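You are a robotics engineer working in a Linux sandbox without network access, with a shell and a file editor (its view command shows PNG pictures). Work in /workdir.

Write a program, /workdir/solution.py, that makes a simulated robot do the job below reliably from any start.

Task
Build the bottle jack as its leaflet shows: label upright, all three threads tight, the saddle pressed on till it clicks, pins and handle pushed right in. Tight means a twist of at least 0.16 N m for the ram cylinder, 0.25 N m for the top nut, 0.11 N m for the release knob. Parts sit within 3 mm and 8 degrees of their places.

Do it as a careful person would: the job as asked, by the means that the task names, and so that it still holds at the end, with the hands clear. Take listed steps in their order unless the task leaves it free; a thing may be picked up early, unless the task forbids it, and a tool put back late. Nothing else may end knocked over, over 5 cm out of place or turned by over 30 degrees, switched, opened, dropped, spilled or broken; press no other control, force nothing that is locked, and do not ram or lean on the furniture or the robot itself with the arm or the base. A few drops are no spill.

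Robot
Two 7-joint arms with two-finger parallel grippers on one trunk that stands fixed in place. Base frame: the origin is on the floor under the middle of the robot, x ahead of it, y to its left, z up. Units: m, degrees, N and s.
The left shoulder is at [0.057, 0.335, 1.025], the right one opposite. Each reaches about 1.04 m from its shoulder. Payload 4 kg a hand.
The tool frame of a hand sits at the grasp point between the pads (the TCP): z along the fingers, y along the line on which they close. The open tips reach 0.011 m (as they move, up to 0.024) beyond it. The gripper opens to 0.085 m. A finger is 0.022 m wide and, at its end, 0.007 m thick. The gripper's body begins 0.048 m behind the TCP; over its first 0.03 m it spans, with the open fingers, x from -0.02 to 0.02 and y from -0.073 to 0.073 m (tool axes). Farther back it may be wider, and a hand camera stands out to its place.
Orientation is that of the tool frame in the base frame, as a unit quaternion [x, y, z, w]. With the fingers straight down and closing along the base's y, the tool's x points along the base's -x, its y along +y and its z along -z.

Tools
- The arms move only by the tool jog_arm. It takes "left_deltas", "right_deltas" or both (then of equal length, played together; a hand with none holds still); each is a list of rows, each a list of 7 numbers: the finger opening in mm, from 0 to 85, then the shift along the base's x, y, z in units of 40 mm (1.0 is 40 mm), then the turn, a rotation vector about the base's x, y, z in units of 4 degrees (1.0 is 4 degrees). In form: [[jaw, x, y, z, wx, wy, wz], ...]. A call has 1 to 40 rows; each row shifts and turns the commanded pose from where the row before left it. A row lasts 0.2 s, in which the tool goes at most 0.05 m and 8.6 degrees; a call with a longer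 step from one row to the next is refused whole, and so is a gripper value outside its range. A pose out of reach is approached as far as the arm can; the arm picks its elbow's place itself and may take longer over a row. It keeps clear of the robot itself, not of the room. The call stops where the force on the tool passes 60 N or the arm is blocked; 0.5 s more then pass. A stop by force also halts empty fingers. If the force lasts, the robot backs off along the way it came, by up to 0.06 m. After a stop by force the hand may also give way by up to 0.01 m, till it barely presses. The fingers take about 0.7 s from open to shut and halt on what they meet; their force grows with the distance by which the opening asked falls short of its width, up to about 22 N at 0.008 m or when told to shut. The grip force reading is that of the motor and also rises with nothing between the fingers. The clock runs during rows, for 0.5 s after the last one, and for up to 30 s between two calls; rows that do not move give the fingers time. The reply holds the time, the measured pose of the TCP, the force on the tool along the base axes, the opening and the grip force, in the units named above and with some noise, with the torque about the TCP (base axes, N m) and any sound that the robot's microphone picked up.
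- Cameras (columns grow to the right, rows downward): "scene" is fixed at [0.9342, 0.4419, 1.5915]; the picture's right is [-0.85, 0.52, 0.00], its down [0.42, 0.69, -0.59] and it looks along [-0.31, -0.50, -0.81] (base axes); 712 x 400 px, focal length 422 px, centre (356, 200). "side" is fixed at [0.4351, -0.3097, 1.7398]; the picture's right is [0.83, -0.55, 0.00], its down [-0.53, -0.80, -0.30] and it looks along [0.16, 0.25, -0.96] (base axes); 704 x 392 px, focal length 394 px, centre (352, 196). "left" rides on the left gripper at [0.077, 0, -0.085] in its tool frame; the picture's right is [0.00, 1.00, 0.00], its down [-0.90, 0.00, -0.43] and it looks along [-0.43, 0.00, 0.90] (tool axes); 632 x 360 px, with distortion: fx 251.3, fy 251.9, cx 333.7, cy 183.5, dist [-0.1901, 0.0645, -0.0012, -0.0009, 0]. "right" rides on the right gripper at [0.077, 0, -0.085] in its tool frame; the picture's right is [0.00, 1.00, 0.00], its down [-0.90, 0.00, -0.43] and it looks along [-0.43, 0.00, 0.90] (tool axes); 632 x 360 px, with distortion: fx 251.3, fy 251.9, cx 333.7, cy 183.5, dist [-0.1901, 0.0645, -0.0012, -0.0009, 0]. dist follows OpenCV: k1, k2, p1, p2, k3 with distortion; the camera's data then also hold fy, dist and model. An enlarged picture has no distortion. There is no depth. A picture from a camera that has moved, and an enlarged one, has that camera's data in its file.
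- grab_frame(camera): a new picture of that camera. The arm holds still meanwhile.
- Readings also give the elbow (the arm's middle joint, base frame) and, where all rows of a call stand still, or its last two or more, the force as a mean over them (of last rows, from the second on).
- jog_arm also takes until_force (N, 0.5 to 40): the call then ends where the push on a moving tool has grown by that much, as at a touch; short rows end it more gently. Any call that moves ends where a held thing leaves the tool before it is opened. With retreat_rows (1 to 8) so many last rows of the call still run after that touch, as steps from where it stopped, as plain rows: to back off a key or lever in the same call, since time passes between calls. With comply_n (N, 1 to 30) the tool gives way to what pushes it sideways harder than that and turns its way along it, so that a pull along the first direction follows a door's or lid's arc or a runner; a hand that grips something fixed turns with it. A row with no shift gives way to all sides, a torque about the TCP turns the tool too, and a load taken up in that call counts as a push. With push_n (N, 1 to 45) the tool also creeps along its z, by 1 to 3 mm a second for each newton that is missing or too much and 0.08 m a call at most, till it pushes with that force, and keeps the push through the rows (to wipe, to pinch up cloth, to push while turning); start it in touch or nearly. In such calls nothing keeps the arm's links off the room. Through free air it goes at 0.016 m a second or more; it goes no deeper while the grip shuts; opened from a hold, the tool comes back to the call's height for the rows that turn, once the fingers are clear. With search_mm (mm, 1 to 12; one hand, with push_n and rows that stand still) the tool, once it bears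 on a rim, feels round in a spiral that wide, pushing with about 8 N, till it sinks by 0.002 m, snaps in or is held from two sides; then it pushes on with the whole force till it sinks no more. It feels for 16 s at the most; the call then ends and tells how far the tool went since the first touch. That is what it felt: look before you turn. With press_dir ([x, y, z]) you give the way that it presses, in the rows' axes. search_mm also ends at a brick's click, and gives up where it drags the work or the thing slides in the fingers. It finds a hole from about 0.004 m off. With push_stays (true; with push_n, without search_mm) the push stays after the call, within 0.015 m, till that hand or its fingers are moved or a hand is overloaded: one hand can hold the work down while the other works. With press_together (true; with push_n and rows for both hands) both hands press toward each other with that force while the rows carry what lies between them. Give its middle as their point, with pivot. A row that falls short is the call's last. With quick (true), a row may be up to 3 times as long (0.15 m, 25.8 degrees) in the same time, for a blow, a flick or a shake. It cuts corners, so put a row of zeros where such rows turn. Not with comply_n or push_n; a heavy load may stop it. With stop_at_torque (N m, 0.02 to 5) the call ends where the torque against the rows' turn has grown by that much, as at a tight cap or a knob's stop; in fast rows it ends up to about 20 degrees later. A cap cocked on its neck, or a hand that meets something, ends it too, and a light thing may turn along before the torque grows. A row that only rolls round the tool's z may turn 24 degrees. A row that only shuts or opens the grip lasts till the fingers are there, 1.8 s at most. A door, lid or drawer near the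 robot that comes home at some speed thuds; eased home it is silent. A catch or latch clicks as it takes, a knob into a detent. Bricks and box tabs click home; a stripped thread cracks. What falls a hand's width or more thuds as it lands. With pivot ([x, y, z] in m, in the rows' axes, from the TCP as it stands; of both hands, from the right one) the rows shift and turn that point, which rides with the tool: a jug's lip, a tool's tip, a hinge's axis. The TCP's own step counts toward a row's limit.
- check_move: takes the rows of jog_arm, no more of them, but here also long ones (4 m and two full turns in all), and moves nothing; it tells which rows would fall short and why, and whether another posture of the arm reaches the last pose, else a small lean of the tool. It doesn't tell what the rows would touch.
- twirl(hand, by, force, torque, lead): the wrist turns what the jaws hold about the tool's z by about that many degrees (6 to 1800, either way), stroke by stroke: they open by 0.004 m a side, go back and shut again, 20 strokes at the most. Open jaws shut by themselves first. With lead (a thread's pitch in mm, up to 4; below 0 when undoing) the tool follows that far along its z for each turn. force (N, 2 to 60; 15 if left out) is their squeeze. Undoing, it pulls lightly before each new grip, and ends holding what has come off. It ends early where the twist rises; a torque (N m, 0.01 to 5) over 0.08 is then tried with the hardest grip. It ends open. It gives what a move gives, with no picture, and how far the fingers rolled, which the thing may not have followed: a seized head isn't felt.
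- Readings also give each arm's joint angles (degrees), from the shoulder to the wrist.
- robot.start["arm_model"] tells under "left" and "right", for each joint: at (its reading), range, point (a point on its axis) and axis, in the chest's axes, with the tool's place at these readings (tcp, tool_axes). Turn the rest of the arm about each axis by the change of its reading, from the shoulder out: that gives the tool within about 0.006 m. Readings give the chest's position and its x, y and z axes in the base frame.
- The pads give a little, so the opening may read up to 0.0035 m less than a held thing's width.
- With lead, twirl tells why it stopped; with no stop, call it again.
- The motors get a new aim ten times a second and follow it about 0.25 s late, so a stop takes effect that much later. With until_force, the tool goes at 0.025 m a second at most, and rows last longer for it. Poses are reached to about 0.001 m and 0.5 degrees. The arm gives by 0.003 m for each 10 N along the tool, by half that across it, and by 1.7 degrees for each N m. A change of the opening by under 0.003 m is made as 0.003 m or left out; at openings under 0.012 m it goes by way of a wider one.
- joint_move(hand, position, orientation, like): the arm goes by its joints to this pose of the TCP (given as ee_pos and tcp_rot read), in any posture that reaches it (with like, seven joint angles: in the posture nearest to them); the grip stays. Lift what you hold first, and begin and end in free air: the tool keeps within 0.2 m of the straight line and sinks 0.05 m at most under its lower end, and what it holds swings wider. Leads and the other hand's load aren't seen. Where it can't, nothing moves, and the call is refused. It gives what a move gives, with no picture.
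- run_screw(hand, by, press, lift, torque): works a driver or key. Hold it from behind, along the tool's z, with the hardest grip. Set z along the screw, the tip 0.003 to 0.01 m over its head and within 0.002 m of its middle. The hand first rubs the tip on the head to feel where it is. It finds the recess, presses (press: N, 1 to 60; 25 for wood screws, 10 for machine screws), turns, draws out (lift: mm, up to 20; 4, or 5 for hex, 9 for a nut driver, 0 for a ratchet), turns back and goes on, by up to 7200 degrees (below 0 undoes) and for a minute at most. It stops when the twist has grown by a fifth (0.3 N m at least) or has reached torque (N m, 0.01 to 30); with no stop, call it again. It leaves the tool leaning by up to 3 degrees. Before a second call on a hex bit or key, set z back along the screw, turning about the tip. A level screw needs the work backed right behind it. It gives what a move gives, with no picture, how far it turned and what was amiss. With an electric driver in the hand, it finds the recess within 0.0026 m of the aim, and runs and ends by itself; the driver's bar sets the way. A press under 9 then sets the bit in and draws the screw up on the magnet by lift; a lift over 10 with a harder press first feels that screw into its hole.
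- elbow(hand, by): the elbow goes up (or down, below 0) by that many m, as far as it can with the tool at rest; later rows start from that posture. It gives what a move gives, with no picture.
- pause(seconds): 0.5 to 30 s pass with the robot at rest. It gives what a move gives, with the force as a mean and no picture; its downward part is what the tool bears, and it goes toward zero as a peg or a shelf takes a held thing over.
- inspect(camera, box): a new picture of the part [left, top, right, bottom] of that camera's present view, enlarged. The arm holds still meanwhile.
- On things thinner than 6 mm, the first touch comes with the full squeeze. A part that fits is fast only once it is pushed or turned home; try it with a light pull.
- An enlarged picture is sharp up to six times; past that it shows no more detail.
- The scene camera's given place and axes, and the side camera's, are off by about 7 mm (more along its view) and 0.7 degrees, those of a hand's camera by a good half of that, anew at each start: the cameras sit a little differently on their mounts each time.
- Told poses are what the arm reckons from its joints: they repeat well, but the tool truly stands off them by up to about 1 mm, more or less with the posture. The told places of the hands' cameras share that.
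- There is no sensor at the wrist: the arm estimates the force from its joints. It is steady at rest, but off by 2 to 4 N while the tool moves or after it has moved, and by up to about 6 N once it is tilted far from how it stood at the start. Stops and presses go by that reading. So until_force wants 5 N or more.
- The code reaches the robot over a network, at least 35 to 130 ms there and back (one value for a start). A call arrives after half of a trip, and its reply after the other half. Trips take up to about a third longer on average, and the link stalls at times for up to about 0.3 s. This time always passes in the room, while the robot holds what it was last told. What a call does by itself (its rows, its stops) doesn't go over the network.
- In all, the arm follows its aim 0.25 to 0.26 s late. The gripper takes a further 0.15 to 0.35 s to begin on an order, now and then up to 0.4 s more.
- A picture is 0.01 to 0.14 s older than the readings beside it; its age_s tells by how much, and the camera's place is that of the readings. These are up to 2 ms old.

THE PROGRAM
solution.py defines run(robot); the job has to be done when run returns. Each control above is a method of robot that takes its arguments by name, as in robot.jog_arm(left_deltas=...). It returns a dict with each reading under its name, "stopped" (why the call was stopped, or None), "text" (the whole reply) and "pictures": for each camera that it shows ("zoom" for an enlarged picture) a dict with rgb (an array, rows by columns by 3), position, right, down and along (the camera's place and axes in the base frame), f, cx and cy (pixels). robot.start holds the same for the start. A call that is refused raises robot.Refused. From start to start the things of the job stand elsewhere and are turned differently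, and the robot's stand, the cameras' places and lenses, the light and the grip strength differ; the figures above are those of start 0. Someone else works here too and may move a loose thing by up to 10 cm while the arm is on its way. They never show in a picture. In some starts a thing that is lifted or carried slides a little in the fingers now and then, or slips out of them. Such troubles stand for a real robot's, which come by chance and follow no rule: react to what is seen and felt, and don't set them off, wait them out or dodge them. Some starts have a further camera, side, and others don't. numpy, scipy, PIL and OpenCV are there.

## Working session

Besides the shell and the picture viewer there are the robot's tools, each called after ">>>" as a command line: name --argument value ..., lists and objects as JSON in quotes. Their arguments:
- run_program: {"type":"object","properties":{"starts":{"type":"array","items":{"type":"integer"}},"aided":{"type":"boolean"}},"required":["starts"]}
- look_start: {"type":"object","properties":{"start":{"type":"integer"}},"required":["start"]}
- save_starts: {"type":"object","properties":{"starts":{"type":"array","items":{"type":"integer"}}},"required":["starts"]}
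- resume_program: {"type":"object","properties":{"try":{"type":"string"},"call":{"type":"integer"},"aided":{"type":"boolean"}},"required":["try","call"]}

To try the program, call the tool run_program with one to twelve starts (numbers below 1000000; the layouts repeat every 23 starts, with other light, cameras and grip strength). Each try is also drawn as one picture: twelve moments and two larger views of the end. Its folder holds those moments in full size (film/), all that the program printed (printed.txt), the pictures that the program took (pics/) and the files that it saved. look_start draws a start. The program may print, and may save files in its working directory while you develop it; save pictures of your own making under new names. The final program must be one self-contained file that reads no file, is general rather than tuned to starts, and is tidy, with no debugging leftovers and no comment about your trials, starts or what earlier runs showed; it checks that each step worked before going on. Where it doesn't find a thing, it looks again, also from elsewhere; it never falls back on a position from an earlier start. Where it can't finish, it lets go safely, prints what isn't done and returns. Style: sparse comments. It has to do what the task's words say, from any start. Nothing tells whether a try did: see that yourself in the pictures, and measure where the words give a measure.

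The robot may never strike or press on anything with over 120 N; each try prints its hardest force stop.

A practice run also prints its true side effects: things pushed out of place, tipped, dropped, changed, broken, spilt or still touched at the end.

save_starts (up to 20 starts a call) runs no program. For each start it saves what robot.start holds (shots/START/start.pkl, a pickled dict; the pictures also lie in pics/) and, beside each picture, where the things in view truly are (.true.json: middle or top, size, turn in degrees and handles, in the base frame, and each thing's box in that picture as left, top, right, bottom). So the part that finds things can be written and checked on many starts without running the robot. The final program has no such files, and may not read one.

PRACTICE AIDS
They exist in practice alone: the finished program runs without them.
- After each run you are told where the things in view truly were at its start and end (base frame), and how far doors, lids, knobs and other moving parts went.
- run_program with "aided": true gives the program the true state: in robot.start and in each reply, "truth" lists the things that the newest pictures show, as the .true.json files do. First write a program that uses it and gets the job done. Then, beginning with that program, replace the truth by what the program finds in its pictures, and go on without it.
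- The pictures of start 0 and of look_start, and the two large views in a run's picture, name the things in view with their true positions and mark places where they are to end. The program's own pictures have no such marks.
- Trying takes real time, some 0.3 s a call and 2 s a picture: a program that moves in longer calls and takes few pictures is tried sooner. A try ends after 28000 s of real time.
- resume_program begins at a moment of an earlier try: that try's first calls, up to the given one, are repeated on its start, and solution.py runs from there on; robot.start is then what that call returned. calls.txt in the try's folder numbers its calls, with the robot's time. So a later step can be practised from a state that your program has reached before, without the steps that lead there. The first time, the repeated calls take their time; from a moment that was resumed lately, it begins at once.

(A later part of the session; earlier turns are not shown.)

```bash
cd /workdir && cat src/45_bench.py src/90_dev.py; cat tools/lg.sh tools/mk.sh
```

```text
# ---------------------------------------------------------------- finding things

LOW, HIGH = (0.3, -0.58), (0.96, 0.48)
SURE, LIKELY, FAINT = 0.55, 0.42, 0.36


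def lying(thing, T):
    return slack(shift(apply(T, thing.shape.centre)), (4, 4, 0.25), (0.3, 0.3, 5))


def nearest_fit(thing, starts, view, give, others):
    """The best fit from several starts; the first of them is preferred."""
    fits = [fit(thing.shape, starts[0], [view], give, others)]
    if fits[0].score < 0.65:
        fits += [fit(thing.shape, T, [view], give, others, FINE) for T in starts]
    return max(fits, key=lambda f: f.score + 0.02 * (f is fits[0]))


def label_pose(T, views, others):
    """The tank's pose with its label toward -x and upright, and whether an end of the label was in sight."""
    degrees, heights = np.arange(0, 360, 2), np.arange(23.5, 77)
    normals = circle(1, 0, len(degrees))
    points = apply(T, (28 * normals + heights[:, None, None] * Z) * MM).reshape(-1, 3)
    yellow = np.zeros(len(points))
    for view in views:
        facing = (unit(view.eye - points) * np.tile(normals @ T[:3, :3].T, (len(heights), 1))).sum(1) > 0.2
        shows = facing & view.inside(view.project(points)[0]) & ~hidden(points, view.eye, [*view.screens, *others])
        r, g, b = ((view.colours(points) + 10) / view.white).T
        yellow += shows * ((g - b > 0.25 * r) * 1.0 - ((g < 0.65 * r) & (g - b < 0.15 * r)))
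    windows = np.sign(yellow).reshape(len(heights), -1) @ (abs(wrap(degrees[:, None] - degrees)) < 63)
    votes = windows[6:-6].mean(0)
    likely = votes > votes.max() - 1.2
    middle = np.degrees(np.angle(np.exp(1j * np.radians(degrees[likely])).sum()))
    upright = (windows[-3:] - windows[:3]).mean(0)[votes.argmax()] > -15
    T = T @ turn(Z, middle + 180)
    return T if upright else T @ turn(X, 180, TANK.centre), likely.sum() < 6 and votes.max() > 6


class Bench:
    """What is known of the things on the bench. A thing's T is None while it is held or lost."""

    def __init__(self):
        self.things = {thing.name: thing for thing in catalogue()}
        self.fixtures = [thing for thing in self.things.values() if not isinstance(thing, Part)]
        self.parts = [thing for thing in self.things.values() if isinstance(thing, Part)]
        self.base, self.origin = self.things["base"], None

    def solids(self, *without):
        return [s for thing in self.things.values() if thing not in without for s in thing.solids]

    def obstacles(self, *without):
        return self.solids(*without) + ([] if self.origin is None else room(self.origin))

    def level(self, point):
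        """The height of the top that lies under this point."""
        slabs = [thing.solids[0] for thing in self.fixtures if thing.T is not None]
        return max([s.high[2] for s in slabs if (abs(s.local(point)) < s.size)[:2].all()], default=TABLE)

    def put(self, thing, T):
        if thing is self.base and thing.T is not None:
            for part in self.parts:
                if part.fitted:
                    part.T = T @ inv(thing.T) @ part.T
        thing.T = T

    def appraise(self, thing, T, views, spreads, tints=None):
        """Fits the thing in each view by itself and scores the mean pose by its edges, its colour and past misses."""
        others = self.solids(thing)
        fits = [fit(thing.shape, T, [view], lying(thing, T), others, spreads) for view in views]
        weights = np.array([f.length for f in fits]) + 1e-9
        score = np.average([f.score for f in fits], weights=weights)
        trust = weights * np.array([f.score + 0.01 for f in fits]) ** 4
        T = blend(fits[0].T, fits[-1].T, trust[-1] / trust.sum())
        if tints:
            shares = []
            for f, view in zip(fits, views):
                skin = apply(f.T, thing.shape.hull)
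                shows = view.inside(view.project(skin)[0]) & ~hidden(skin, view.eye, thing.shape.placed(f.T) + view.screens + others)
                shares += list(np.isin(view.tints(skin[shows]), tints)) if shows.any() else []
            score *= min(0.3 + np.mean(shares or [0]), 1)
        misses = sum(norm(miss - apply(T, thing.shape.centre)) < 10 * MM for miss in thing.misses)
        return Fit(T, score * 0.8 ** misses, weights.sum())

    def claim(self, thing, mosaics):
        for view in mosaics:
            view.claim(thing.shape, self.appraise(thing, thing.T, [view], (2, 1)).T, self.solids(thing))

    def stays(self, thing, mosaics):
        """Whether the thing plainly is where it was last seen."""
        if thing.T is None:
            return False
        found = self.appraise(thing, thing.T, mosaics, (3, 1.6, 0.9))
        if found.score < 0.5 or norm(apply(found.T, thing.shape.centre) - thing.centre) > 5 * MM:
            return False
        self.claim(thing, mosaics)
        return True

    def identify(self, thing, candidates, mosaics, arms, needed, tints=None):
        """Takes the candidate that enlarged pictures bear out best, if one is good enough."""
        ranked = sorted((self.appraise(thing, T, mosaics, (3, 1.6, 0.9), tints) for T in candidates), key=lambda f: -f.score)
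        best = None
        for rough in ranked[:4]:
            if rough.score < 0.25 or best and best.score > rough.score - 0.05:
                break
            views = mosaics if thing in self.fixtures else [arm.shoot(apply(rough.T, thing.shape.hull), 6) for arm in arms]
            found = rough if thing in self.fixtures else self.appraise(thing, rough.T, views, (2, 1, 0.6, 0.4), tints)
            if found.score > (best.score if best else max(needed, thing.bar)):
                best, seen = found, views
        if best:
            self.put(thing, label_pose(best.T, seen, self.solids(thing))[0] if thing.shape is TANK else best.T)
            self.claim(thing, mosaics)
        return bool(best)

    def hunt_for(self, thing, rests, level, mosaics, arms, needed):
        rests = [(shift(z=level) @ T, span) for T, span in rests]
        others = self.solids(thing)
        candidates = [T for T in hunt(thing.shape, rests, mosaics, LOW, HIGH, 40)
                      if abs(self.level(apply(T, thing.shape.centre)) - level) < 3 * MM
                      and clearance(apply(T, thing.shape.hull), others, MM).min() > -5 * MM][:8]
        if thing in self.fixtures:
            candidates = [T @ turn(Z, a, thing.shape.centre) for T in candidates[:3] for a in (0, 180)]
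        return self.identify(thing, candidates, mosaics, arms, needed, thing.tints)

    def survey(self, arms, due):
        """Looks over the table from where the hands are; due is the part that may have dropped into its place."""
        mosaics = [arm.overlook(LOW, HIGH) for arm in arms]
        for thing in self.fixtures:
            if not self.stays(thing, mosaics):
                self.hunt_for(thing, thing.rests, TABLE, mosaics, arms, LIKELY)
        if self.base.T is None:
            return
        self.origin = self.base.T if self.origin is None else self.origin
        missing = []
        for part in self.parts:
            if part.fitted:
                self.claim(part, mosaics)
            elif part is due or not self.stays(part, mosaics):
                board, seat = self.things[part.seat[0]].T, part.seat[1]
                places = ([] if part.T is None else [part.T]) + ([] if board is None else [board @ seat])
                if not self.identify(part, places, mosaics, arms, LIKELY):
                    part.T = None
                    missing.append(part)
        if due in missing and self.identify(due, [self.base.T @ due.goal @ mm(z=due.drop)], mosaics, arms, SURE):
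            due.fitted = True
        missing.sort(key=lambda part: -part.shape.radius)
        for everywhere, part in product((False, True), missing):
            levels = (TABLE, TABLE + 17 * MM) if everywhere else (TABLE,)
            for level in levels:
                if part.T is None:
                    self.hunt_for(part, part.rests[:None if everywhere else 1], level, mosaics, arms, LIKELY if everywhere else SURE)

    def spot(self, arm, thing):
        """Measures a lying thing from close by."""
        view = arm.shoot(apply(thing.T, thing.shape.hull), 14)
        starts = [mm(x, y) @ thing.T for x, y in product((0, -3, 3), repeat=2)]
        found = nearest_fit(thing, starts, view, lying(thing, thing.T), self.solids(thing))
        if found.score < thing.bar:
            thing.misses.append(thing.centre)
            thing.T = None
            raise Trouble(f"the {thing.name} is not where it was seen")
        thing.T = found.T

    def fit_base(self, arm, others):
        view = arm.shoot(apply(self.base.T, BASE.hull))
        flat = shift(*self.base.T[:2, 3], TABLE) @ turn(Z, yaw_of(self.base.T))
        starts = [mm(x, y) @ flat for x, y in ((0, 0), (4, 0), (-4, 0), (0, 4), (0, -4))]
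        give = slack(flat @ mm(0, -34, 20), (2, 2, 0.5), (0.2, 0.2, 2))
        return nearest_fit(self.base, starts, view, give, [*self.solids(self.base), *others])

    def spot_base(self, arm, others=()):
        found = self.fit_base(arm, others)
        if found.score > LIKELY:
            self.put(self.base, found.T)
        elif found.score < FAINT and found.length > 60 * MM:
            found = self.fit_base(arm.partner, [*others, *arm.fingers(), *arm.bulk(arm.q)[:2]])
            if found.score < FAINT or apart(found.T, self.base.T)[0] > 5 * MM:
                raise Trouble("the base is not where it was seen")

    def spot_load(self, arm, view):
        """Measures how the held part sits in the fingers, where it may have slid or swung."""
        part, T = arm.load, arm.T @ arm.held
        if part.soft:
            pinch = arm.T @ mm(-10, 0, tip_reach(4) - 1)
            found = fit(part.shape, T, [view], slack(pinch, (1, 0.3, 1), (2.5, 2.5, 2.5)), (), (2.5, *FINE))
            arm.held = inv(arm.T) @ (found.T if found.score > FAINT else T)
            return True
        pinch = arm.T @ mm(z=tip_reach(arm.opening) - 7)
        found = fit(part.shape, T, [view], slack(pinch, (0.8, 0.3, 0.4), (0.4, 0.8, 0.4)), (), FINE)
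        if found.score < 0.65:
            starts = [mm(z=-down) @ turn(arm.T[:3, 1], swing, pos(pinch)) @ T for down in (0, 3, 6, 10) for swing in (0, -7, 7)]
            loose = nearest_fit(part, starts, view, slack(pinch, (4, 0.4, 4), (0.6, 8, 1)), ())
            found = loose if loose.score > found.score + 0.07 else found
        if found.score > 0.25:
            arm.held = inv(arm.T) @ found.T
        return found.score > 0.25

    def spot_place(self, arm):
        """Measures where the held part is to go on the jack."""
        part = arm.load
        into, load = self.things[part.into], part.shape.placed(arm.T @ arm.held)
        self.spot_base(arm, load)
        mouth = apply(self.base.T @ part.goal @ mm(z=part.entry), circle(0.035, 0, 8))
        view = arm.shoot(mouth, 12)
        give = slack(shift(mouth.mean(0)), (1, 1, 0.3), (0.3, 0.3, 0.3 if into is self.base else 1))
        if into.shape is LEVER:
            give = slack(into.T, (0.7, 0.7, 1), (2, 1, 2))
        found = fit(into.shape, into.T, [view], give, self.solids(into) + load, (2, *FINE))
        seen = found.T if found.score > LIKELY else into.T
        if into.shape is LEVER:
            return seen @ inv(into.goal) @ part.goal
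        return shift(apply(seen @ inv(into.T), mouth.mean(0)) - mouth.mean(0)) @ self.base.T @ part.goal

    def height(self, part, arm, around):
        """How many mm short of its place a fitted part is, looked for at these heights; None if it is not there.
        A ring may hang aslant: then its highest side counts, and its x axis is turned to that side."""
        place = self.base.T @ part.goal
        place = frame(pos(place), part.T[:3, 1], place[:3, 2])
        view = arm.shoot(apply(place @ mm(z=np.mean(around)), part.shape.hull), 14)
        starts, give = [place @ mm(z=z) for z in around], slack(place, (0.6, 0.6, 6), (1, 1, 15 if part.shape is NUT else 2))
        if part.shape is HANDLE or part.soft:
            give = slack(place, (0.8, 0.8, 6), (5, 5, 1))
        if part.soft:
            starts += [place @ turn(Z, a) @ mm(z=4.5) @ turn(Y, 0.26 / part.shape.radius) for a in range(0, 360, 60)]
        others = self.solids(part)
        found = max((fit(part.shape, T, [view], give, others, (2.5, *FINE)) for T in starts), key=lambda f: f.score)
        if found.score < (part.bar if part.soft else FAINT):
            return None
        part.T = found.T
        if part.soft:
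            part.T = found.T @ turn(Z, yaw_of(inv(found.T) @ frame(pos(place), np.cross(found.T[:3, 2], Z + 1e-9), Z)))
        return apply(inv(place) @ part.T, X * part.shape.radius * part.soft)[2] / MM

    def free_spots(self, part, count=10):
        """Spots on the table, some way apart, with the most room round them."""
        grid = apply(self.origin, np.array(list(product(range(-215, 140, 20), range(-400, 330, 20), [12]))) * MM)
        space = clearance(grid, self.obstacles(part), 0.1)
        space = np.minimum(space, (grid - pos(self.origin)) @ self.origin[:3, 0] + 0.265)
        worth = space - 0.15 * np.hypot(grid[:, 0] - 0.5, grid[:, 1])
        spots = []
        for i in np.argsort(-worth):
            if len(spots) < count and space[i] > 0.035 and all(norm(grid[i, :2] - other) > 0.05 for other in spots):
                spots.append(grid[i, :2])
        return spots


# ---------------------------------------------------------------- DEV ONLY
import pickle, time, traceback
exec_truth = None
class Dev:
    truth = {}; calls = 0; clock = 0; rec = []; t0 = time.time(); log = None; troubles = []
def say(*a):
    Dev.log = Dev.log or open("log.txt", "w")
    print(f"{Dev.calls:4d} {Dev.clock:5.0f}", *a, file=Dev.log, flush=True)
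class Spy:
    def __init__(s, r): s.r = r; s.start = r.start; s.Refused = r.Refused
    def __getattr__(s, n):
        f = getattr(s.r, n)
        def g(**k):
            out = f(**k); Dev.calls += 1; Dev.clock = out.get("clock", Dev.clock)
            tr = out.get("truth")
            if tr is not None and n == "inspect": Dev.now = tr["things"] if isinstance(tr, dict) else tr
            heard = re.findall(r"heard[^\n]*", out["text"])
            if n == "twirl": say("  twirl", re.findall(r"rolled: \S+|stopped: [^\n]{0,70}", out["text"]), np.round(out[k["hand"] + "_ee_pos"], 4), out[k["hand"] + "_ft_torque"])
            elif out["stopped"] or heard: say("  ", n, re.sub(r"the force on the tool changed by as much as was asked", "touch", out["stopped"] or "")[:90], heard, [out.get(h + "_contact_force") for h in ("left", "right") if h + "_deltas" in k])
            return out
        return g
Dev.now = []
def err(thing, T):
    c = apply(T, thing.shape.centre); ts = [t for t in Dev.now if t["name"] == NAMES.get(thing.name, thing.name)]
    if not ts: return ""
    t = min(ts, key=lambda t: norm(c - t["centre"])); return f"e{np.round((c - t['centre']) * 1000, 1)} y{t['yaw']:.0f} t{t['tilt']}"
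def v3(v): return str(np.round(np.array(v) * 1000, 1))
def wrapm(cls, name):
    def deco(g):
        f = getattr(cls, name); setattr(cls, name, lambda *a, **k: g(f, *a, **k))
    return deco
_fit = fit; Dev.fits = []
def fit(shape, T, views, give, others=(), spreads=COARSE):
    f = _fit(shape, T, views, give, others, spreads); Dev.fits.append(f); return f
def scores():
    s = [round(float(f.score), 2) for f in Dev.fits]; Dev.fits = []; return f"s{s[0]}/{max(s)}x{len(s)}" if s else ""
def keep(kind, **k): Dev.rec.append(dict(kind=kind, call=Dev.calls, truth=Dev.now, **k))
def state(b): return {n: (t.T, t.fitted) for n, t in b.things.items()}
@wrapm(Arm, "enlarge")
def _(f, arm, *a):
    v = f(arm, *a); Dev.rec.append(dict(kind="shot", call=Dev.calls, truth=Dev.now, f=v.f, centre=v.centre, T=v.T, tool=arm.T, opening=arm.opening, white=v.white, arm=arm.name)); return v
@wrapm(Arm, "overlook")
def _(f, arm, *a):
    v = f(arm, *a); keep("mosaic", png=cv2.imencode(".png", v.rgb)[1], blank=np.packbits(v.blank), f=v.f, centre=v.centre, T=v.T, tool=arm.T, white=v.white); return v
@wrapm(Arm, "calibrate")
def _(f, arm):
    ok = f(arm); d = inv(MOUNT) @ arm.mount; say("calibrate", arm.name, ok, v3(pos(d)), np.degrees(rotvec(d)).round(2)); return ok
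@wrapm(Bench, "appraise")
def _(f, b, thing, T, views, spreads, *a):
    r = f(b, thing, T, views, spreads, *a); Dev.app.append((len(spreads), float(r.score))); return r
Dev.app = []
@wrapm(Bench, "identify")
def _(f, b, thing, cands, *a):
    Dev.app = []; ok = f(b, thing, cands, *a); Dev.fits = []
    say(" identify", thing.name, ok, "rough", sorted([round(s, 2) for n, s in Dev.app if n == 3], reverse=True)[:4], "zoom", [round(s, 2) for n, s in Dev.app if n == 4], (v3(thing.centre) + f" yaw {yaw_of(thing.T):.0f} " + err(thing, thing.T)) if ok else ""); return ok
@wrapm(Bench, "survey")
def _(f, b, arms, due):
    t = time.time(); keep("survey", state=state(b), due=due.name); f(b, arms, due); say(f"survey {time.time() - t:.0f}s missing", [t.name for t in b.things.values() if t.T is None])
@wrapm(Bench, "spot")
def _(f, b, arm, thing):
    T = thing.T; Dev.fits = []; keep("spot", state=state(b), name=thing.name)
    try: f(b, arm, thing)
    finally: say(" spot", thing.name, scores(), "" if thing.T is None else "moved " + v3(thing.centre - apply(T, thing.shape.centre)) + " " + err(thing, thing.T))
@wrapm(Bench, "spot_base")
def _(f, b, arm, *a):
    T = b.base.T; Dev.fits = []; keep("base", state=state(b))
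    try: f(b, arm, *a)
    finally: say("  base", scores(), "moved", v3(pos(b.base.T) - pos(T)), f"yaw {yaw_of(b.base.T):.1f}", err(b.base, b.base.T))
@wrapm(Bench, "spot_load")
def _(f, b, arm, view):
    H = arm.held; Dev.fits = []; keep("load", state=state(b), name=arm.load.name, held=H); ok = f(b, arm, view); p = arm.load
    say("  load", p.name, ok, scores(), "slid", v3(apply(arm.held - H, p.shape.centre)), np.degrees(rotvec(arm.held @ inv(H))).round(1), err(p, arm.T @ arm.held)); return ok
@wrapm(Bench, "spot_place")
def _(f, b, arm):
    P = f(b, arm)
    if P is not None: d = inv(b.base.T @ arm.load.goal) @ P; say("  place", scores(), v3(pos(P) - pos(b.base.T @ arm.load.goal)), np.degrees(rotvec(d)).round(1))
    return P
@wrapm(Bench, "height")
def _(f, b, part, arm, around):
    Dev.fits = []; keep("height", state=state(b), name=part.name, around=around); h = f(b, part, arm, around); say(" height", part.name, h and round(h, 1), scores(), err(part, part.T)); return h
@wrapm(Job, "plan")
def _(f, job, part):
    t = time.time(); m = f(job, part); tl = lambda T: round(angle(T[:3, 2], -Z))
    say(f"PLAN {part.name} {'to goal' if m.end.target is not None else 'to stop ' + v3(pos(m.end.T))} {m.pick.arm.name} tilt {tl(m.pick.tool)}/{tl(m.place.tool)} w{m.pick.hold.width} cost {m.total:.1f} {time.time() - t:.0f}s"); return m
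@wrapm(Job, "squeeze")
def _(f, job, arm, part, hold):
    Dev.grips = []
    try: f(job, arm, part, hold)
    finally: say("  squeeze", Dev.grips, "F", arm.force, "off", v3(pos(inv(arm.T) @ arm.aim)))
Dev.grips = []
@wrapm(Arm, "grip")
def _(f, arm, o):
    f(arm, o); Dev.grips.append((round(float(o), 1), round(arm.opening, 1), arm.squeeze))
RESUME = None
ARM = ("mount", "white", "jaw", "held", "hold", "engaged")
def dump(job, part):
    b = job.bench; s = Dev.start
    d = dict(start={k: s[k] for k in ("arm_model", "chest position", "chest axes")}, lens={a.name: {**a.lens, "rgb": a.lens["rgb"].shape} for a in job.arms},
             arms=[{k: getattr(a, k) for k in ("mount", "white", "jaw", "aim")} for a in job.arms], origin=b.origin, surveys=job.surveys, part=part.name, call=Dev.calls,
             things={n: {k: v for k, v in vars(t).items() if k in ("T", "fitted", "misses", "either_end")} for n, t in b.things.items()})
    pickle.dump(d, open(f"state_{Dev.calls}.pkl", "wb"))
@wrapm(Job, "install")
def _(f, job, part):
    if Dev.skip and Dev.skip != part.name: return
    Dev.skip = None; say("INSTALL", part.name); f(job, part); Dev.done.append(part.name)
@wrapm(Job, "plan")
def _(f, job, part):
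    dump(job, part); return f(job, part)
@wrapm(Job, "finish")
def _(f, job, part):
    dump(job, part); say(" finish"); return f(job, part)
@wrapm(Job, "survey")
def _(f, job, part):
    dump(job, part); return f(job, part)
Dev.skip = None; Dev.done = []
def make(robot):
    spy = Spy(robot)
    if not RESUME: Dev.start = spy.start; return Job(spy)
    import base64; d = pickle.loads(base64.b64decode(RESUME)); Dev.skip, Dev.calls = d["part"], d["call"]
    Dev.start = spy.start = {**robot.start, **d["start"], "pictures": {n: {**l, "rgb": np.zeros(l["rgb"], np.uint8)} for n, l in d["lens"].items()}}
    job = Job(spy); job.prepare = lambda: None; job.surveys, job.bench.origin = d["surveys"], d["origin"]
    for a, v in zip(job.arms, d["arms"]): vars(a).update(v)
    for n, v in d["things"].items(): vars(job.bench.things[n]).update(v)
    return job
EXPERIMENT = None
@wrapm(Job, "let_go")
def _(f, job, arm):
    p = arm.load; L = inv(job.bench.base.T @ p.goal) @ arm.T @ arm.held; say("  let go at", v3(pos(L)), "F", arm.force); f(job, arm)
@wrapm(Job, "press")
def _(f, job, part, *a):
    r = f(job, part, *a); say(" press", part.name, a, round(r[1], 1)); return r
_label = label_pose
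def label_pose(T, views, others):
    r = _label(T, views, others); say("  label", round(yaw_of(r[0])), r[0][2, 2] > 0, r[1]); return r
_print = print
def print(*a, **k):
    if "file" not in k:
        say("!!", *a); Dev.troubles.append(a); _print(Dev.calls, *a)
        if len(Dev.troubles) == 6: raise KeyboardInterrupt
        return
    _print(*a, **k)
def run(robot):
    np.set_printoptions(suppress=True, linewidth=200)
    try: (EXPERIMENT or Job.run)(make(robot))
    except KeyboardInterrupt: pass
    except Exception: _print(traceback.format_exc()[-900:]); say(traceback.format_exc())
    pickle.dump(Dev.rec, open("rec.pkl", "wb")); _print(f"done {len(Dev.done)} calls {Dev.calls} clock {Dev.clock:.0f} real {time.time() - Dev.t0:.0f}")
awk -v a=$2 -v b=$3 '$1>=a && $1<=b' /workdir/runs/$1/log.txt | grep -v "identify\|twirl${5:+\|$5}" | sed 's/; the commanded pose[^[]*/ /; s/jog_arm stopped in//; s/  */ /g' | cut -c1-${4:-150}
# usage: mk.sh [state.pkl|-] [experiment.py]
cd /workdir; (cat src/[0-8]*.py; head -1 tools/truthmap.py; cat src/90_dev.py
if [ -n "$1" ] && [ "$1" != "-" ]; then echo "RESUME = '$(base64 -w0 $1)'"; fi
if [ -n "$2" ]; then cat $2; fi) > solution.py; python3 -m py_compile solution.py && wc -l solution.py
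```

```bash
cd /workdir && cat src/00_head.py src/10_hand.py src/15_shapes.py
```

```text
"""Builds the bottle jack with two arms, finding and checking every part by fitting its edges in pictures."""
import re
from collections import namedtuple
from contextlib import suppress
from functools import cached_property, lru_cache
from itertools import product

import cv2
import numpy as np
from scipy.linalg import block_diag
from scipy.spatial.transform import Rotation

MM = 0.001
X, Y, Z = np.eye(3)


# ---------------------------------------------------------------- geometry

def unit(v):
    v = np.asarray(v, float)
    return v / np.maximum(np.linalg.norm(v, axis=-1, keepdims=True), 1e-12)


def norm(v):
    return float(np.linalg.norm(v))


def wrap(degrees, period=360):
    return (degrees + period / 2) % period - period / 2


def shift(x=0.0, y=0.0, z=0.0):
    T = np.eye(4)
    T[:3, 3] = x if np.ndim(x) else (x, y, z)
    return T


def mm(x=0.0, y=0.0, z=0.0):
    return shift(x * MM, y * MM, z * MM)


def turn(axis, degrees, about=(0, 0, 0)):
    T = np.eye(4)
    T[:3, :3] = cv2.Rodrigues(unit(axis) * np.radians(degrees))[0]
    T[:3, 3] = about - T[:3, :3] @ about
    return T


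def frame(p, y, z):
    """The pose at p with that z axis and a y axis as near to y as it can be."""
    z = unit(z)
    x = unit(np.cross(y, z))
    T = shift(p)
    T[:3, :3] = np.c_[x, np.cross(z, x), z]
    return T


def inv(T):
    out = np.eye(4)
    out[:3, :3] = T[:3, :3].T
    out[:3, 3] = -T[:3, :3].T @ T[:3, 3]
    return out


def apply(T, points):
    return np.asarray(points) @ T[:3, :3].T + T[:3, 3]


def pos(T):
    return T[:3, 3].copy()


def yaw_of(T):
    return np.degrees(np.arctan2(T[1, 0], T[0, 0]))


def angle(a, b):
    return float(np.degrees(np.arccos(np.clip(unit(a) @ unit(b), -1, 1))))


def rotvec(R):
    return Rotation.from_matrix(R[:3, :3]).as_rotvec()


def twist_of(T):
    return np.r_[T[:3, 3], rotvec(T)]


def from_twist(v):
    T = shift(v[:3])
    T[:3, :3] = cv2.Rodrigues(np.array(v[3:], float))[0]
    return T


def blend(A, B, t):
    T = from_twist(np.r_[0, 0, 0, rotvec(B[:3, :3] @ A[:3, :3].T) * t]) @ A
    T[:3, 3] = pos(A) + (pos(B) - pos(A)) * t
    return T


def apart(A, B):
    """Distance and angle in degrees between two poses."""
    return norm(pos(A) - pos(B)), np.degrees(norm(rotvec(inv(A) @ B)))


def adjoint(T):
    R = T[:3, :3]
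    return np.block([[R, np.cross(pos(T), R.T).T], [0 * R, R]])


def slack(F, along, about):
    """Weighs a small motion by how far, in mm and degrees, it may go along and about the axes of F."""
    return adjoint(inv(F)) / np.r_[np.ones(3) * along * MM, np.ones(3) * np.radians(about)][:, None]


EYE = np.eye(4)
ALONG_X = turn(Y, 90)
ALONG_Y = turn(X, -90)


class Solid:
    """A box (three half sizes) or a tube (inner radius, outer radius, half length) about the origin of T."""

    def __init__(self, T, size, tube=False):
        self.T, self.size, self.tube = T, np.asarray(size, float), tube
        self.radius = norm(self.size[1:] if tube else self.size)
        half = np.abs(T[:3, :3]) @ (self.size[[1, 1, 2]] if tube else self.size)
        self.low, self.high = T[:3, 3] - half, T[:3, 3] + half

    def moved(self, T):
        return Solid(T @ self.T, self.size, self.tube)

    def local(self, points):
        return (points - self.T[:3, 3]) @ self.T[:3, :3]

    def distance(self, points):
        p = self.local(points)
        if self.tube:
            inner, outer, half = self.size
            r = np.hypot(p[:, 0], p[:, 1])
            d = np.c_[np.maximum(r - outer, inner - r) if inner else r - outer, np.abs(p[:, 2]) - half]
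        else:
            d = np.abs(p) - self.size
        return np.linalg.norm(np.maximum(d, 0), axis=1) + np.minimum(d.max(1), 0)

    def hides(self, points, eye, skin=0.7 * MM):
        p = self.local(points)
        d = self.local(eye) - p + 1e-12
        axes = [2] if self.tube else [0, 1, 2]
        half = np.maximum(self.size[axes] - skin, 0.2 * MM)
        a, b = (-half - p[:, axes]) / d[:, axes], (half - p[:, axes]) / d[:, axes]
        near, far = np.maximum(np.minimum(a, b).max(1), 0), np.minimum(np.maximum(a, b).min(1), 1)
        if not self.tube:
            return near < far
        dd = (d[:, :2] ** 2).sum(1)
        mid = -(p[:, :2] * d[:, :2]).sum(1) / dd
        miss = (p[:, :2] ** 2).sum(1) - mid ** 2 * dd
        out = np.sqrt(np.maximum((self.size[1] - skin) ** 2 - miss, 0) / dd)
        near, far = np.maximum(near, mid - out), np.minimum(far, mid + out)
        if not self.size[0]:
            return near < far
        bore = np.sqrt(np.maximum((self.size[0] + skin) ** 2 - miss, 0) / dd)
        return (near < far) & ((near < mid - bore) | (far > mid + bore))

    def surface(self, spacing):
        def ticks(half):
            return np.linspace(-half, half, int(np.ceil(2 * half / spacing)) + 1)
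        if not self.tube:
            grid = np.stack(np.meshgrid(*map(ticks, self.size)), -1).reshape(-1, 3)
            return apply(self.T, grid[(np.abs(grid) > self.size - 1e-9).any(1)])
        inner, outer, half = self.size
        radii = (inner + outer) / 2 + ticks((outer - inner) / 2)
        circles = [(outer, z) for z in ticks(half)] + [(r, z) for r in radii[:-1] for z in (-half, half)]
        return apply(self.T, np.concatenate([circle(r, z, int(6.3 * r / spacing) + 1) for r, z in circles]))


def circle(r, z, count):
    a = np.arange(count) * 2 * np.pi / count
    return np.c_[r * np.cos(a), r * np.sin(a), np.full(count, z)]


def block(x0, x1, y0, y1, z0, z1, T=EYE):
    return Solid(T @ mm((x0 + x1) / 2, (y0 + y1) / 2, (z0 + z1) / 2), np.abs([x1 - x0, y1 - y0, z1 - z0]) * MM / 2)


def tube(inner, outer, z0, z1, T=EYE):
    return Solid(T @ mm(z=(z0 + z1) / 2), np.array([inner, outer, (z1 - z0) / 2]) * MM, True)


def hidden(points, eye, solids):
    out = np.zeros(len(points), bool)
    if not len(points):
        return out
    middle = points.mean(0)
    reach = np.sqrt(((points - middle) ** 2).sum(1).max())
    ray = eye - middle
    for s in solids:
        c = s.T[:3, 3] - middle
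        if norm(c - ray * np.clip(c @ ray / (ray @ ray), 0, 1)) < reach + s.radius:
            out |= s.hides(points, eye)
    return out


def clearance(points, solids, reach):
    """The distance of each point from the nearest solid, up to reach."""
    flat = points.reshape(-1, 3)
    order = np.argsort(flat[:, 2])
    flat = flat[order]
    x, y, z = np.ascontiguousarray(flat.T)
    low, high = flat.min(0) - reach, flat.max(0) + reach
    nearest = np.full(len(flat), reach)
    for s in solids:
        if (s.low < high).all() and (s.high > low).all():
            (x0, y0, z0), (x1, y1, z1) = s.low - reach, s.high + reach
            a, b = np.searchsorted(z, (z0, z1))
            i = a + np.flatnonzero((x[a:b] > x0) & (x[a:b] < x1) & (y[a:b] > y0) & (y[a:b] < y1))
            if len(i):
                nearest[i] = np.minimum(nearest[i], s.distance(flat[i]))
    out = np.empty(len(flat))
    out[order] = nearest
    return out.reshape(points.shape[:-1])


Edges = namedtuple("Edges", "at along weight")


class Shape:
    """Skins, for their creases and outlines, and plain solids, for what they hide or hit. Sizes are in mm."""

    def __init__(self, *pieces):
        pieces = [p for piece in pieces for p in (piece if isinstance(piece, list) else [piece])]
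        self.solids = [p for p in pieces if isinstance(p, Solid)]
        skins = [p for p in pieces if not isinstance(p, Solid)]
        self.at, self.along, self.length, self.left, self.right = map(np.concatenate, zip(*skins))
        self.levels = [(normals * self.at).sum(1) for normals in (self.left, self.right)]
        self.sharp = (self.left * self.right).sum(1) < 0.85
        self.hull = np.concatenate([s.surface(6 * MM) for s in self.solids])
        self.centre = (self.hull.min(0) + self.hull.max(0)) / 2
        self.radius = np.linalg.norm(self.at - self.centre, axis=1).max()

    def placed(self, T):
        return [s.moved(T) for s in self.solids]

    def seen(self, T, eye, others=(), count=None):
        """The edges that show from eye, in the shape's own frame; with count, about that many samples of them."""
        local = apply(inv(T), eye)
        a, b = (normals @ local > level for normals, level in zip((self.left, self.right), self.levels))
        i = np.flatnonzero((a != b) | (self.sharp & a))
        weight = self.length[i] * np.where(a[i] != b[i], 1.0, 0.5)
        if count and count < len(i):
            i = i[np.searchsorted(np.cumsum(weight), (np.arange(count) + 0.5) / count * weight.sum())]
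            weight = np.full(count, weight.sum() / count)
        shows = ~hidden(self.at[i], local, self.solids) & ~hidden(apply(T, self.at[i]), eye, others)
        return Edges(self.at[i[shows]], self.along[i[shows]], weight[shows])


def loft(rings, T=EYE, spacing=2.5 * MM):
    """Edge samples of the skin over closed rings, each with the normals of the faces on its two sides."""
    v = apply(T, np.array(rings) * MM)
    nxt = np.roll(v, -1, 1)
    face = unit(np.cross(nxt[1:] - v[:-1], v[1:] - nxt[:-1]))
    start = np.r_[v[1:-1].reshape(-1, 3), v[:-1].reshape(-1, 3)]
    end = np.r_[nxt[1:-1].reshape(-1, 3), v[1:].reshape(-1, 3)]
    left = np.r_[face[:-1].reshape(-1, 3), face.reshape(-1, 3)]
    right = np.r_[face[1:].reshape(-1, 3), np.roll(face, 1, 1).reshape(-1, 3)]
    length = np.linalg.norm(end - start, axis=1)
    count = np.where((left * right).sum(1) < 0.9999, np.ceil(length / spacing), 0).astype(int)
    i = np.repeat(np.arange(len(count)), count)
    t = (np.arange(len(i)) - (np.cumsum(count) - count)[i] + 0.5) / count[i]
    return start[i] + (end - start)[i] * t[:, None], unit(end - start)[i], length[i] / count[i], left[i], right[i]


def lathe(profile, T=EYE, sides=48):
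    """The profile (radius, height) runs outward along the bottom, up the outside and inward along the top."""
    return loft([circle(r, z, sides) for r, z in profile], T)


def prism(outline, z0, z1, bevel=0.0, T=EYE):
    outline = np.array(outline, float)
    middle = (outline.min(0) + outline.max(0)) / 2
    half = outline.max(0) - middle
    inset = middle + (outline - middle) * (1 - bevel / half)
    levels = [(outline * 0 + middle, z0), (inset, z0), (outline, z0 + bevel),
              (outline, z1 - bevel), (inset, z1), (outline * 0 + middle, z1)]
    if not bevel:
        levels = levels[:2] + levels[4:]
    return loft([np.c_[o, np.full(len(o), z)] for o, z in levels], T)


def rectangle(x0, x1, y0, y1, radius=0.0):
    corners = [(x1 - radius, y1 - radius), (x0 + radius, y1 - radius), (x0 + radius, y0 + radius), (x1 - radius, y0 + radius)]
    arc = np.radians(np.linspace(0, 90, 7) if radius else [0])
    return [(x + radius * np.cos(a + k * np.pi / 2), y + radius * np.sin(a + k * np.pi / 2))
            for k, (x, y) in enumerate(corners) for a in arc]


def barrel(inner, outer, z0, z1, bevel=0.0, mouth=0.0, T=EYE):
    middle = (inner + outer) / 2 if inner else 0
    profile = [(middle, z0), (outer - bevel, z0), (outer, z0 + bevel), (outer, z1 - bevel), (outer - bevel, z1)]
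    if inner:
        profile += [(inner + mouth, z1), (inner, z1 - mouth), (inner, z0 + mouth), (inner + mouth, z0)]
    profile.append((middle, z0 if inner else z1))
    profile = [p for p, before in zip(profile, [None] + profile) if p != before]
    return [lathe(profile, T), tube(inner, outer, z0, z1, T)]


def slab(x0, x1, y0, y1, z0, z1, bevel=0.0, radius=0.0):
    return [prism(rectangle(x0, x1, y0, y1, radius), z0, z1, bevel), block(x0, x1, y0, y1, z0, z1)]


def mouth(radius, bevel, T):
    """The rim of a hole that goes down T's z axis."""
    return lathe([(radius + 2, 0), (radius + bevel, 0), (radius, -bevel), (radius, -2)], T, 32)


def cross_hole(y, z, half):
    return [mouth(5.4, 1, mm(side * half, y, z) @ turn(Y, side * 90)) for side in (-1, 1)]


def clevis_head(y, z0, z1):
    outline = [(10, -z0), (-10, -z0), (-10, 2 - z1), (-8, -z1), (8, -z1), (10, 2 - z1)]
    return [prism(outline, -6, 6, 0.4, mm(0, y) @ turn(Z, 90) @ ALONG_Y), block(-6, 6, y - 10, y + 10, z0, z1),
            *cross_hole(y, z1 - 11, 6)]


def torus(middle, thick):
    a = np.radians(np.arange(-1, 17) * 22.5)
    return [lathe(np.c_[middle + thick * np.cos(a), thick + thick * np.sin(a)]),
            tube(middle - thick, middle + thick, 0, 2 * thick)]

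# ---------------------------------------------------------------- the gripper

MOUNT = frame([0.077, 0, -0.0845], [-0.9026, 0, -0.4305], [-0.4305, 0, 0.9026])


def tip_reach(opening):
    """How far the fingertips stand beyond the TCP at that opening, in mm."""
    return np.sqrt(57.5 ** 2 - (opening / 2 - 5.7) ** 2) - 34


def link(a, b, thick, wide):
    a, b = np.array([0, *a]), np.array([0, *b])
    return block(-thick, thick, -wide, wide, -thick / 2, norm(b - a) + thick / 2, frame(a * MM, X, b - a))


@lru_cache(None)
def gripper(opening):
    """Pads and the rest of the hand as solids in the tool frame; the opening is in whole mm."""
    y, tip = opening / 2, tip_reach(opening)
    knuckle = np.array([y + 7.5, tip - 44.5])
    swing = np.arctan2(37, 44) - np.arctan2(knuckle[0] - 13.2, knuckle[1] + 77.5)
    crank = np.array([30.6, -83.5]) + 31.8 * np.array([np.cos(swing - 0.13), np.sin(swing - 0.13)])
    pads = [block(-11, 11, y, y + 7.5, tip - 37.5, tip)]
    body = [block(-8, 8, y + 7, y + 13, tip - 40, tip - 9),
            block(-13.5, 13.5, y + 1, y + 29, tip - 56, tip - 38),
            link((13.2, -77.5), knuckle, 6, 19.5),
            link(crank, knuckle + (18, -6.5), 6, 14),
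            link((30.6, -83.5), crank, 7, 10)]
    pads, body = ([s.moved(turn(Z, a)) for s in side for a in (0, 180)] for side in (pads, body))
    body += [block(-30, 30, -38, 38, -100, -64), tube(0, 43, -220, -88),
             block(30, 100, -24, 24, -128, -72), block(0, 85, -48, 48, -205, -140)]
    return pads, body


@lru_cache(None)
def hand_points(opening, coarse):
    """Points over the hand, each with the room that it needs."""
    pads, body = gripper(opening)
    groups = [(pads + [body[0], body[5]], 4, 0.8), (body[1:5] + body[6:10], 8, 3), (body[10:], 14, 8)]
    return np.concatenate([np.c_[p, np.full(len(p), margin * MM)] for solids, spacing, margin in groups
                           for p in (s.surface(spacing * MM * (2 if coarse else 1)) for s in solids)])


@lru_cache(None)
def hand_corners(opening):
    """The corners of the pads, the knuckles and the camera, with the room that each needs over the table."""
    pads, body = gripper(opening)
    groups = [(pads, 1.7), ([body[1], body[3], body[6], body[8]], 8), (body[-2:], 15)]
    signs = np.array(list(product((-1, 1), repeat=3)))
    return np.concatenate([np.c_[apply(s.T, signs * s.size), np.full(8, floor * MM)] for solids, floor in groups for s in solids])


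def pad_faces(opening):
    """The edges of the pads' light side faces, which the hand's camera always sees."""
    y, tip = opening / 2, tip_reach(opening)
    lines = [((y + 1.5, tip - 36), (y + 1.5, tip - 4)), ((y + 6.6, tip - 36), (y + 6.6, tip - 13)),
             ((y + 2, tip - 37), (y + 6.1, tip - 37))]
    lines = np.array([[(11, side * y, z) for y, z in line] for line in lines for side in (-1, 1)]) * MM
    at = np.linspace(lines[:, 0], lines[:, 1], 12)
    span = np.broadcast_to(lines[:, 1] - lines[:, 0], at.shape).reshape(-1, 3)
    return Edges(at.reshape(-1, 3), unit(span), np.sqrt(np.linalg.norm(span, axis=1) * 0.03) / 12)


def pad_patches(opening):
    """Points on those light faces, and points on the dark fingers round them."""
    y, tip = opening / 2, tip_reach(opening)
    light = [(a, b) for a in (2.4, 5.7) for b in (16, 23, 30, 35.8)]
    dark = [(7.8, 18), (7.8, 24), (7.8, 30), (0.4, 20), (0.4, 30), (4, 38.6)]
    return [np.array([(11, side * (y + a), tip - b) for a, b in patch for side in (-1, 1)]) * MM for patch in (light, dark)]


# ---------------------------------------------------------------- the things, each with its leading end at z = 0

BASE = Shape(slab(-60, 40, -105, 37, 0, 16, 0.6, 12), barrel(28.5, 33, 15, 31, 1.1, 1.3), barrel(16.3, 20.2, 15, 30, 0.4, 1),
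             tube(20, 29, 15, 19.8), clevis_head(-54, 15, 96), barrel(7.2, 12, 15, 56, 1, 1, mm(0, -84)),
             barrel(4.1, 10, 15, 28, 0.8, 0.8, mm(-43, -44)))
KNOB = Shape(tube(0, 2, 0, 3), barrel(0, 4, 2.5, 12, 0.4), barrel(0, 6.5, 11, 17, 0.5), barrel(0, 12.6, 16, 27, 0.6))
O_RING = Shape(torus(26, 2))
WIPER = Shape(torus(14.6, 2.1))
CYLINDER = Shape(barrel(12.5, 16, 0, 118, 0.9, 0.3),
                 lathe([(15.4, 10.6), (16, 11.2), (16, 12)]), lathe([(16, 106), (16, 106.8), (15.4, 107.4)]))
TANK = Shape(barrel(25, 28, 0, 100, 0.6, 0.6))
RAM = Shape(barrel(0, 12, 0, 149, 1), mouth(6, 1, mm(z=149)))
NUT = Shape(barrel(12.3, 28.3, 0, 12, 1), prism(circle(25.3, 0, 6)[:, :2], 11, 26, 0.6), tube(17.1, 22.5, 12, 26),
            mouth(17.1, 1, mm(z=26)), mouth(12.3, 0.5, mm(z=21.3)), tube(12.3, 18, 12, 21.3),
            [block(-12.6, 12.6, 18, 21.9, 12, 26, turn(Z, a)) for a in range(0, 360, 60)])
SADDLE = Shape(barrel(0, 5.8, 0, 11, 0.8), barrel(0, 18, 10, 20, 0.8))
PLUNGER = Shape(barrel(0, 7, 0, 58, 0.8), clevis_head(0, 57, 80))
LEVER = Shape(slab(-9.5, 9.5, -43.5, 14, 0, 25, 0.4), cross_hole(0, 11, 9.5), cross_hole(-30, 11, 9.5),
              barrel(8, 10.5, -81.5, -43, 0.8, 0.8, mm(z=14) @ ALONG_Y))
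PIN = Shape(barrel(0, 5, 0, 31, 1), barrel(0, 8, 30, 40, 0.8))
HANDLE = Shape(barrel(5.5, 7.5, 0, 121, 0.8), barrel(0, 10, 120, 190, 1.5))


def pedestal(x, y, outer, spigot):
    return [*barrel(0, outer, 17, 27, 0.3, T=mm(x, y)), tube(0, spigot, 27, 30, mm(x, y))]


def cradle(x0, x1, y, half, top):
    return [p for side in (-1, 1) for p in slab(x0, x1, *sorted((y + side * half, y + side * (half - 3.5))), 17, top)]


SEAL_BOARD = Shape(slab(-130, 130, -88, 88, 0, 18, 0.6, 4), pedestal(-91, -45, 26.8, 22.5), pedestal(-79, 52, 15.5, 11),
                   mouth(16.5, 0.5, mm(91, -46, 18)), mouth(12.5, 0.5, mm(8, 52, 18)))
PUMP_BOARD = Shape(slab(-125, 125, -95, 95, 0, 18, 0.6, 4), [p for y in (62, 4) for p in cradle(-92, -68, y, 9, 35)],
                   [p for x in (-65, 0, 60) for p in cradle(x - 8, x + 8, -65, 12.5, 38)],
                   mouth(7.5, 0.5, mm(39, 65, 18)), mouth(6.5, 0.5, mm(99, 66, 18)), mouth(4.5, 0.5, mm(98, 4, 18)))
```

```bash
cd /workdir && grep -n "INSTALL saddle" runs/057_start11/log.txt runs/057_start0/log.txt runs/057_start1/log.txt; sh tools/lg.sh 057_start11 425 470 170 " base"; sed -n 438,452p runs/057_start11/calls.txt | cut -c1-260
```

```text
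runs/057_start11/log.txt:148: 397   969 INSTALL saddle
runs/057_start0/log.txt:152: 433  1056 INSTALL saddle
runs/057_start1/log.txt:299: 911  1892 INSTALL saddle
 426 1026 place s0.78/0.78x1 [-0.5 0.3 -0. ] [0. 0. 0.]
 427 1031 let go at [0. 0.5 1.3] F [-0.6 0.7 0.1]
 429 1034 finish
 431 1034 height saddle 1.6 s0.79/0.79x3 e[0.1 0.8 0.7] y-136 t0
 445 1072 jog_arm ['heard: snap'] [[-1.2, 0.4, -1.9]]
 446 1074 press saddle (20, 12) 1.3
 452 1086 press saddle (30, 12) 1.7
 458 1098 press saddle (40, 12) 1.7
 458 1098 !! saddle: the saddle did not click
438 1053.7 s joint_move
439 1056.7 s joint_move
440 1059.0 s joint_move
441 1061.7 s joint_move
442 1061.8 s inspect
443 1065.5 s jog_arm
444 1070.2 s jog_arm
445 1071.8 s jog_arm
446 1073.8 s jog_arm
447 1074.7 s joint_move
448 1074.8 s inspect
449 1077.7 s jog_arm
450 1082.3 s jog_arm
451 1084.0 s jog_arm
452 1086.0 s jog_arm
```

```bash
cd /workdir && cat exp/r8.py; ls runs/057_start11/ runs/057_start0 | grep -v png | tr '\n' ' '; for s in 0 1 14 20; do echo == $s; awk '/INSTALL saddle/{f=1} /INSTALL plunger/{f=0} f' runs/057_start$s/log.txt | grep -v "identify\| base" | sed 's/; the commanded pose[^[]*/ /; s/jog_arm stopped in//; s/  */ /g' | cut -c1-140 | sed -n '4,18p'; done
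```

```text
def tr(part):
    ts = [t for t in Dev.now if t["name"] == NAMES.get(part.name, part.name)]
    return np.r_[np.array(ts[0]["centre"]) * 1000, ts[0]["tilt"]] if ts else np.zeros(4)
def snap(arm, part, c):
    arm.shoot(apply(shift(c), circle(0.036 if part.shape is O_RING else 0.024, 0, 12)), 10); return tr(part)
def EXPERIMENT(job):
    b = job.bench; job.withdraw(job.arms[0])
    for name, mid, r in (("O-ring", 26, 22.5), ("wiper ring", 14.6, 11)):
        part = b.things[name]
        for theta, phi in ((35, 40), (35, 25), (25, 40), (15, 40)):
            t = np.radians(theta); u = (mid + 1.5) * np.cos(t) - 2 * np.sin(t); n = r * np.sin(t) + 3 * np.cos(t)
            holds = [Hold(turn(X, -s * theta) @ mm(0, s * u, n + 5) @ turn(Y, 180 + phi) @ mm(11, 0, -tip_reach(4)), 4, 9, Y * s * mid * MM, 0) for s in (1, -1)]
            st = Site(part, part.T, np.zeros(3), TABLE, b.obstacles(part), grips=Grips(holds)).best(job.arms); arm = st.arm
            if not arm: _print(name, theta, phi, "no stance"); continue
            before = part.T; job.approach(st); b.spot(arm, part); c = pos(part.T)
            over = shift(c - pos(before)) @ st.tool; home = snap(arm, part, c)
            down = over[:3, :3] @ (-np.sin(np.radians(phi)), 0, np.cos(np.radians(phi))) * MM
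            def rel(): return snap(arm, part, c + Z * max(arm.T[2, 3] - over[2, 3], 0)) - home
            for back, ask in ((2, 0), (1, 0)):
                arm.grip(13); arm.glide([(shift(-down * 6) @ over, 5), (over, 2)], 9); ok = arm.move(shift(down * 11) @ over, 1, 5)
                d0 = (pos(arm.T) - pos(over)) @ down / MM ** 2; f0 = arm.force[2]
                tool = shift(down * (d0 - back + 1)) @ over; arm.move(tool, 1)
                arm.grip(ask); o1 = arm.opening; d1 = (pos(arm.T) - pos(over)) @ down / MM ** 2; k = Dev.calls + 1; t1 = rel(); arm.move(mm(z=12) @ tool, 2)
                arm.glide([(mm(z=z) @ tool, 12) for z in (27, 12) * 3], None); t3 = rel()
                _print(k, name[:2], theta, phi, f"d{d0:.1f} f{f0} d{d1:.1f} o{o1:.1f}>{arm.opening:.1f}", t1, t3)
                if arm.opening > 2:
                    put = shift(np.r_[-t3[:2], 0] * MM) @ tool
                    arm.glide([(mm(z=5) @ put, 3), (mm(z=1) @ put, 1)], 6); arm.grip(13); arm.move(mm(z=12) @ put, 3)
                if norm(rel()[:3]) > 3.3: _print("off seat", rel()); break
            else:
                job.withdraw(arm); continue
            job.withdraw(arm); break
runs/057_start0: calls.txt film log.txt pics printed.txt rec.pkl solution.py state_114.pkl state_14.pkl state_173.pkl state_199.pkl state_213.pkl state_249.pkl state_251.pkl state_280.pkl state_300.pkl state_325.pkl state_333.pkl state_357.pkl state_359.pkl state_385.pkl state_406.pkl state_431.pkl state_433.pkl state_458.pkl state_489.pkl state_518.pkl state_559.pkl state_588.pkl state_622.pkl state_656.pkl state_699.pkl state_727.pkl state_85.pkl  runs/057_start11/: calls.txt film log.txt pics printed.txt rec.pkl solution.py state_14.pkl state_155.pkl state_181.pkl state_183.pkl state_220.pkl state_243.pkl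 state_268.pkl state_290.pkl state_315.pkl state_317.pkl state_348.pkl state_367.pkl state_395.pkl state_397.pkl state_429.pkl state_458.pkl state_492.pkl state_530.pkl state_564.pkl state_599.pkl state_633.pkl state_669.pkl state_703.pkl state_71.pkl state_741.pkl state_775.pkl state_98.pkl == 0
 444 1081 squeeze [(0.0, 35.9, 21.8)] F [-0.8 -0.7 0.9] off [ 0.3 0.3 -0.1]
 453 1091 load saddle True s0.73/0.73x1 slid [-0.1 -0.1 0. ] [ 0. -0.6 -0. ] e[-0.6 0.8 -0.2] y-24 t1
 455 1091 place s0.75/0.75x1 [ 1.3 0.1 -0. ] [0. 0. 0.]
 456 1096 let go at [0.5 0. 1.2] F [-1.3 -0.5 -0.2]
 458 1099 finish
 460 1099 height saddle 0.8 s0.76/0.78x3 e[-0.4 0.1 0. ] y-25 t0
 477 1140 press saddle (20, 12) 0.8
 483 1152 press saddle (30, 12) 0.8
 489 1164 press saddle (40, 12) 0.9
 489 1164 !! saddle: the saddle did not click
 518 1193 survey 11s missing []
 518 1193 finish
 520 1193 height saddle 1.6 s0.55/0.55x3 e[2.5 0.2 0.4] y-25 t0
 534 1234 press saddle (20, 12) 1.6
 553 1286 press saddle (30, 12) 1.0
== 1
 919 1908 squeeze [(0.0, 36.0, 32.6)] F [ 0.4 0. -1.2] off [-0.4 0.2 0. ]
 931 1928 load saddle True s0.68/0.68x1 slid [-0. -0. 0.] [ 0. -0.4 0. ] e[-0. 0.1 0. ] y105 t1
 933 1928 place s0.71/0.71x1 [ 0.7 -0.8 -0. ] [0. 0. 0.]
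 934 1933 let go at [ 0.5 -0.3 1.6] F [ 0.6 0.1 -0.3]
 936 1936 finish
 938 1936 height saddle 1.0 s0.69/0.71x3 e[ 0.1 -0.5 -0. ] y105 t0
 943 1948 jog_arm ['heard: snap'] [[-3.8, -2.4, 17.2]]
 945 1952 press saddle (20, 12) 0.4
 947 1952 height saddle -1.2 s0.7/0.7x1 e[-0.2 -0.6 -1. ] y105 t0
== 14
 562 1323 squeeze [(0.0, 36.1, 34.9)] F [ 0.1 -0.4 0.9] off [-0.1 0.1 0.4]
 573 1342 load saddle True s0.73/0.73x1 slid [-0.6 -0. -0.1] [ 0. -0.4 -0. ] e[ 0.3 0.2 -0.7] y106 t0
 575 1342 place s0.74/0.74x1 [0.3 0.2 0. ] [0. 0. 0.]
 576 1347 let go at [0.8 0.4 1.3] F [ 0.3 -0.1 0.8]
 578 1350 finish
 580 1350 height saddle 2.5 s0.76/0.78x3 e[ 0.3 -0.7 1.5] y106 t0
 588 1371 jog_arm ['heard: snap'] [[-1.4, -0.6, 17.9]]
 590 1374 press saddle (20, 12) 0.3
 592 1374 height saddle -0.1 s0.74/0.74x1 e[ 0. -0.4 0.1] y106 t0
== 20
 452 1083 squeeze [(0.0, 35.5, 19.4)] F [-1.2 1.5 -2.8] off [-0.6 -0.2 -0.1]
 461 1093 load saddle True s0.66/0.66x1 slid [0.2 0. 0. ] [ 0. -0.3 -0. ] e[-0.6 -0.1 -0.3] y131 t0
 463 1093 place s0.62/0.62x1 [ 0. -1.5 -0.1] [0. 0. 0.]
 464 1097 let go at [-0.2 -0.6 2.7] F [-1.8 5.6 -1.7]
 466 1101 finish
 468 1101 height saddle 2.0 s0.82/0.82x3 e[-0.5 -0.3 1. ] y133 t0
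 474 1114 jog_arm ['heard: snap'] [[-5.9, -0.4, 12.1]]
 476 1117 press saddle (20, 12) 0.2
 478 1117 height saddle 0.5 s0.82/0.82x1 e[-0.8 -0.5 0.4] y133 t0
```

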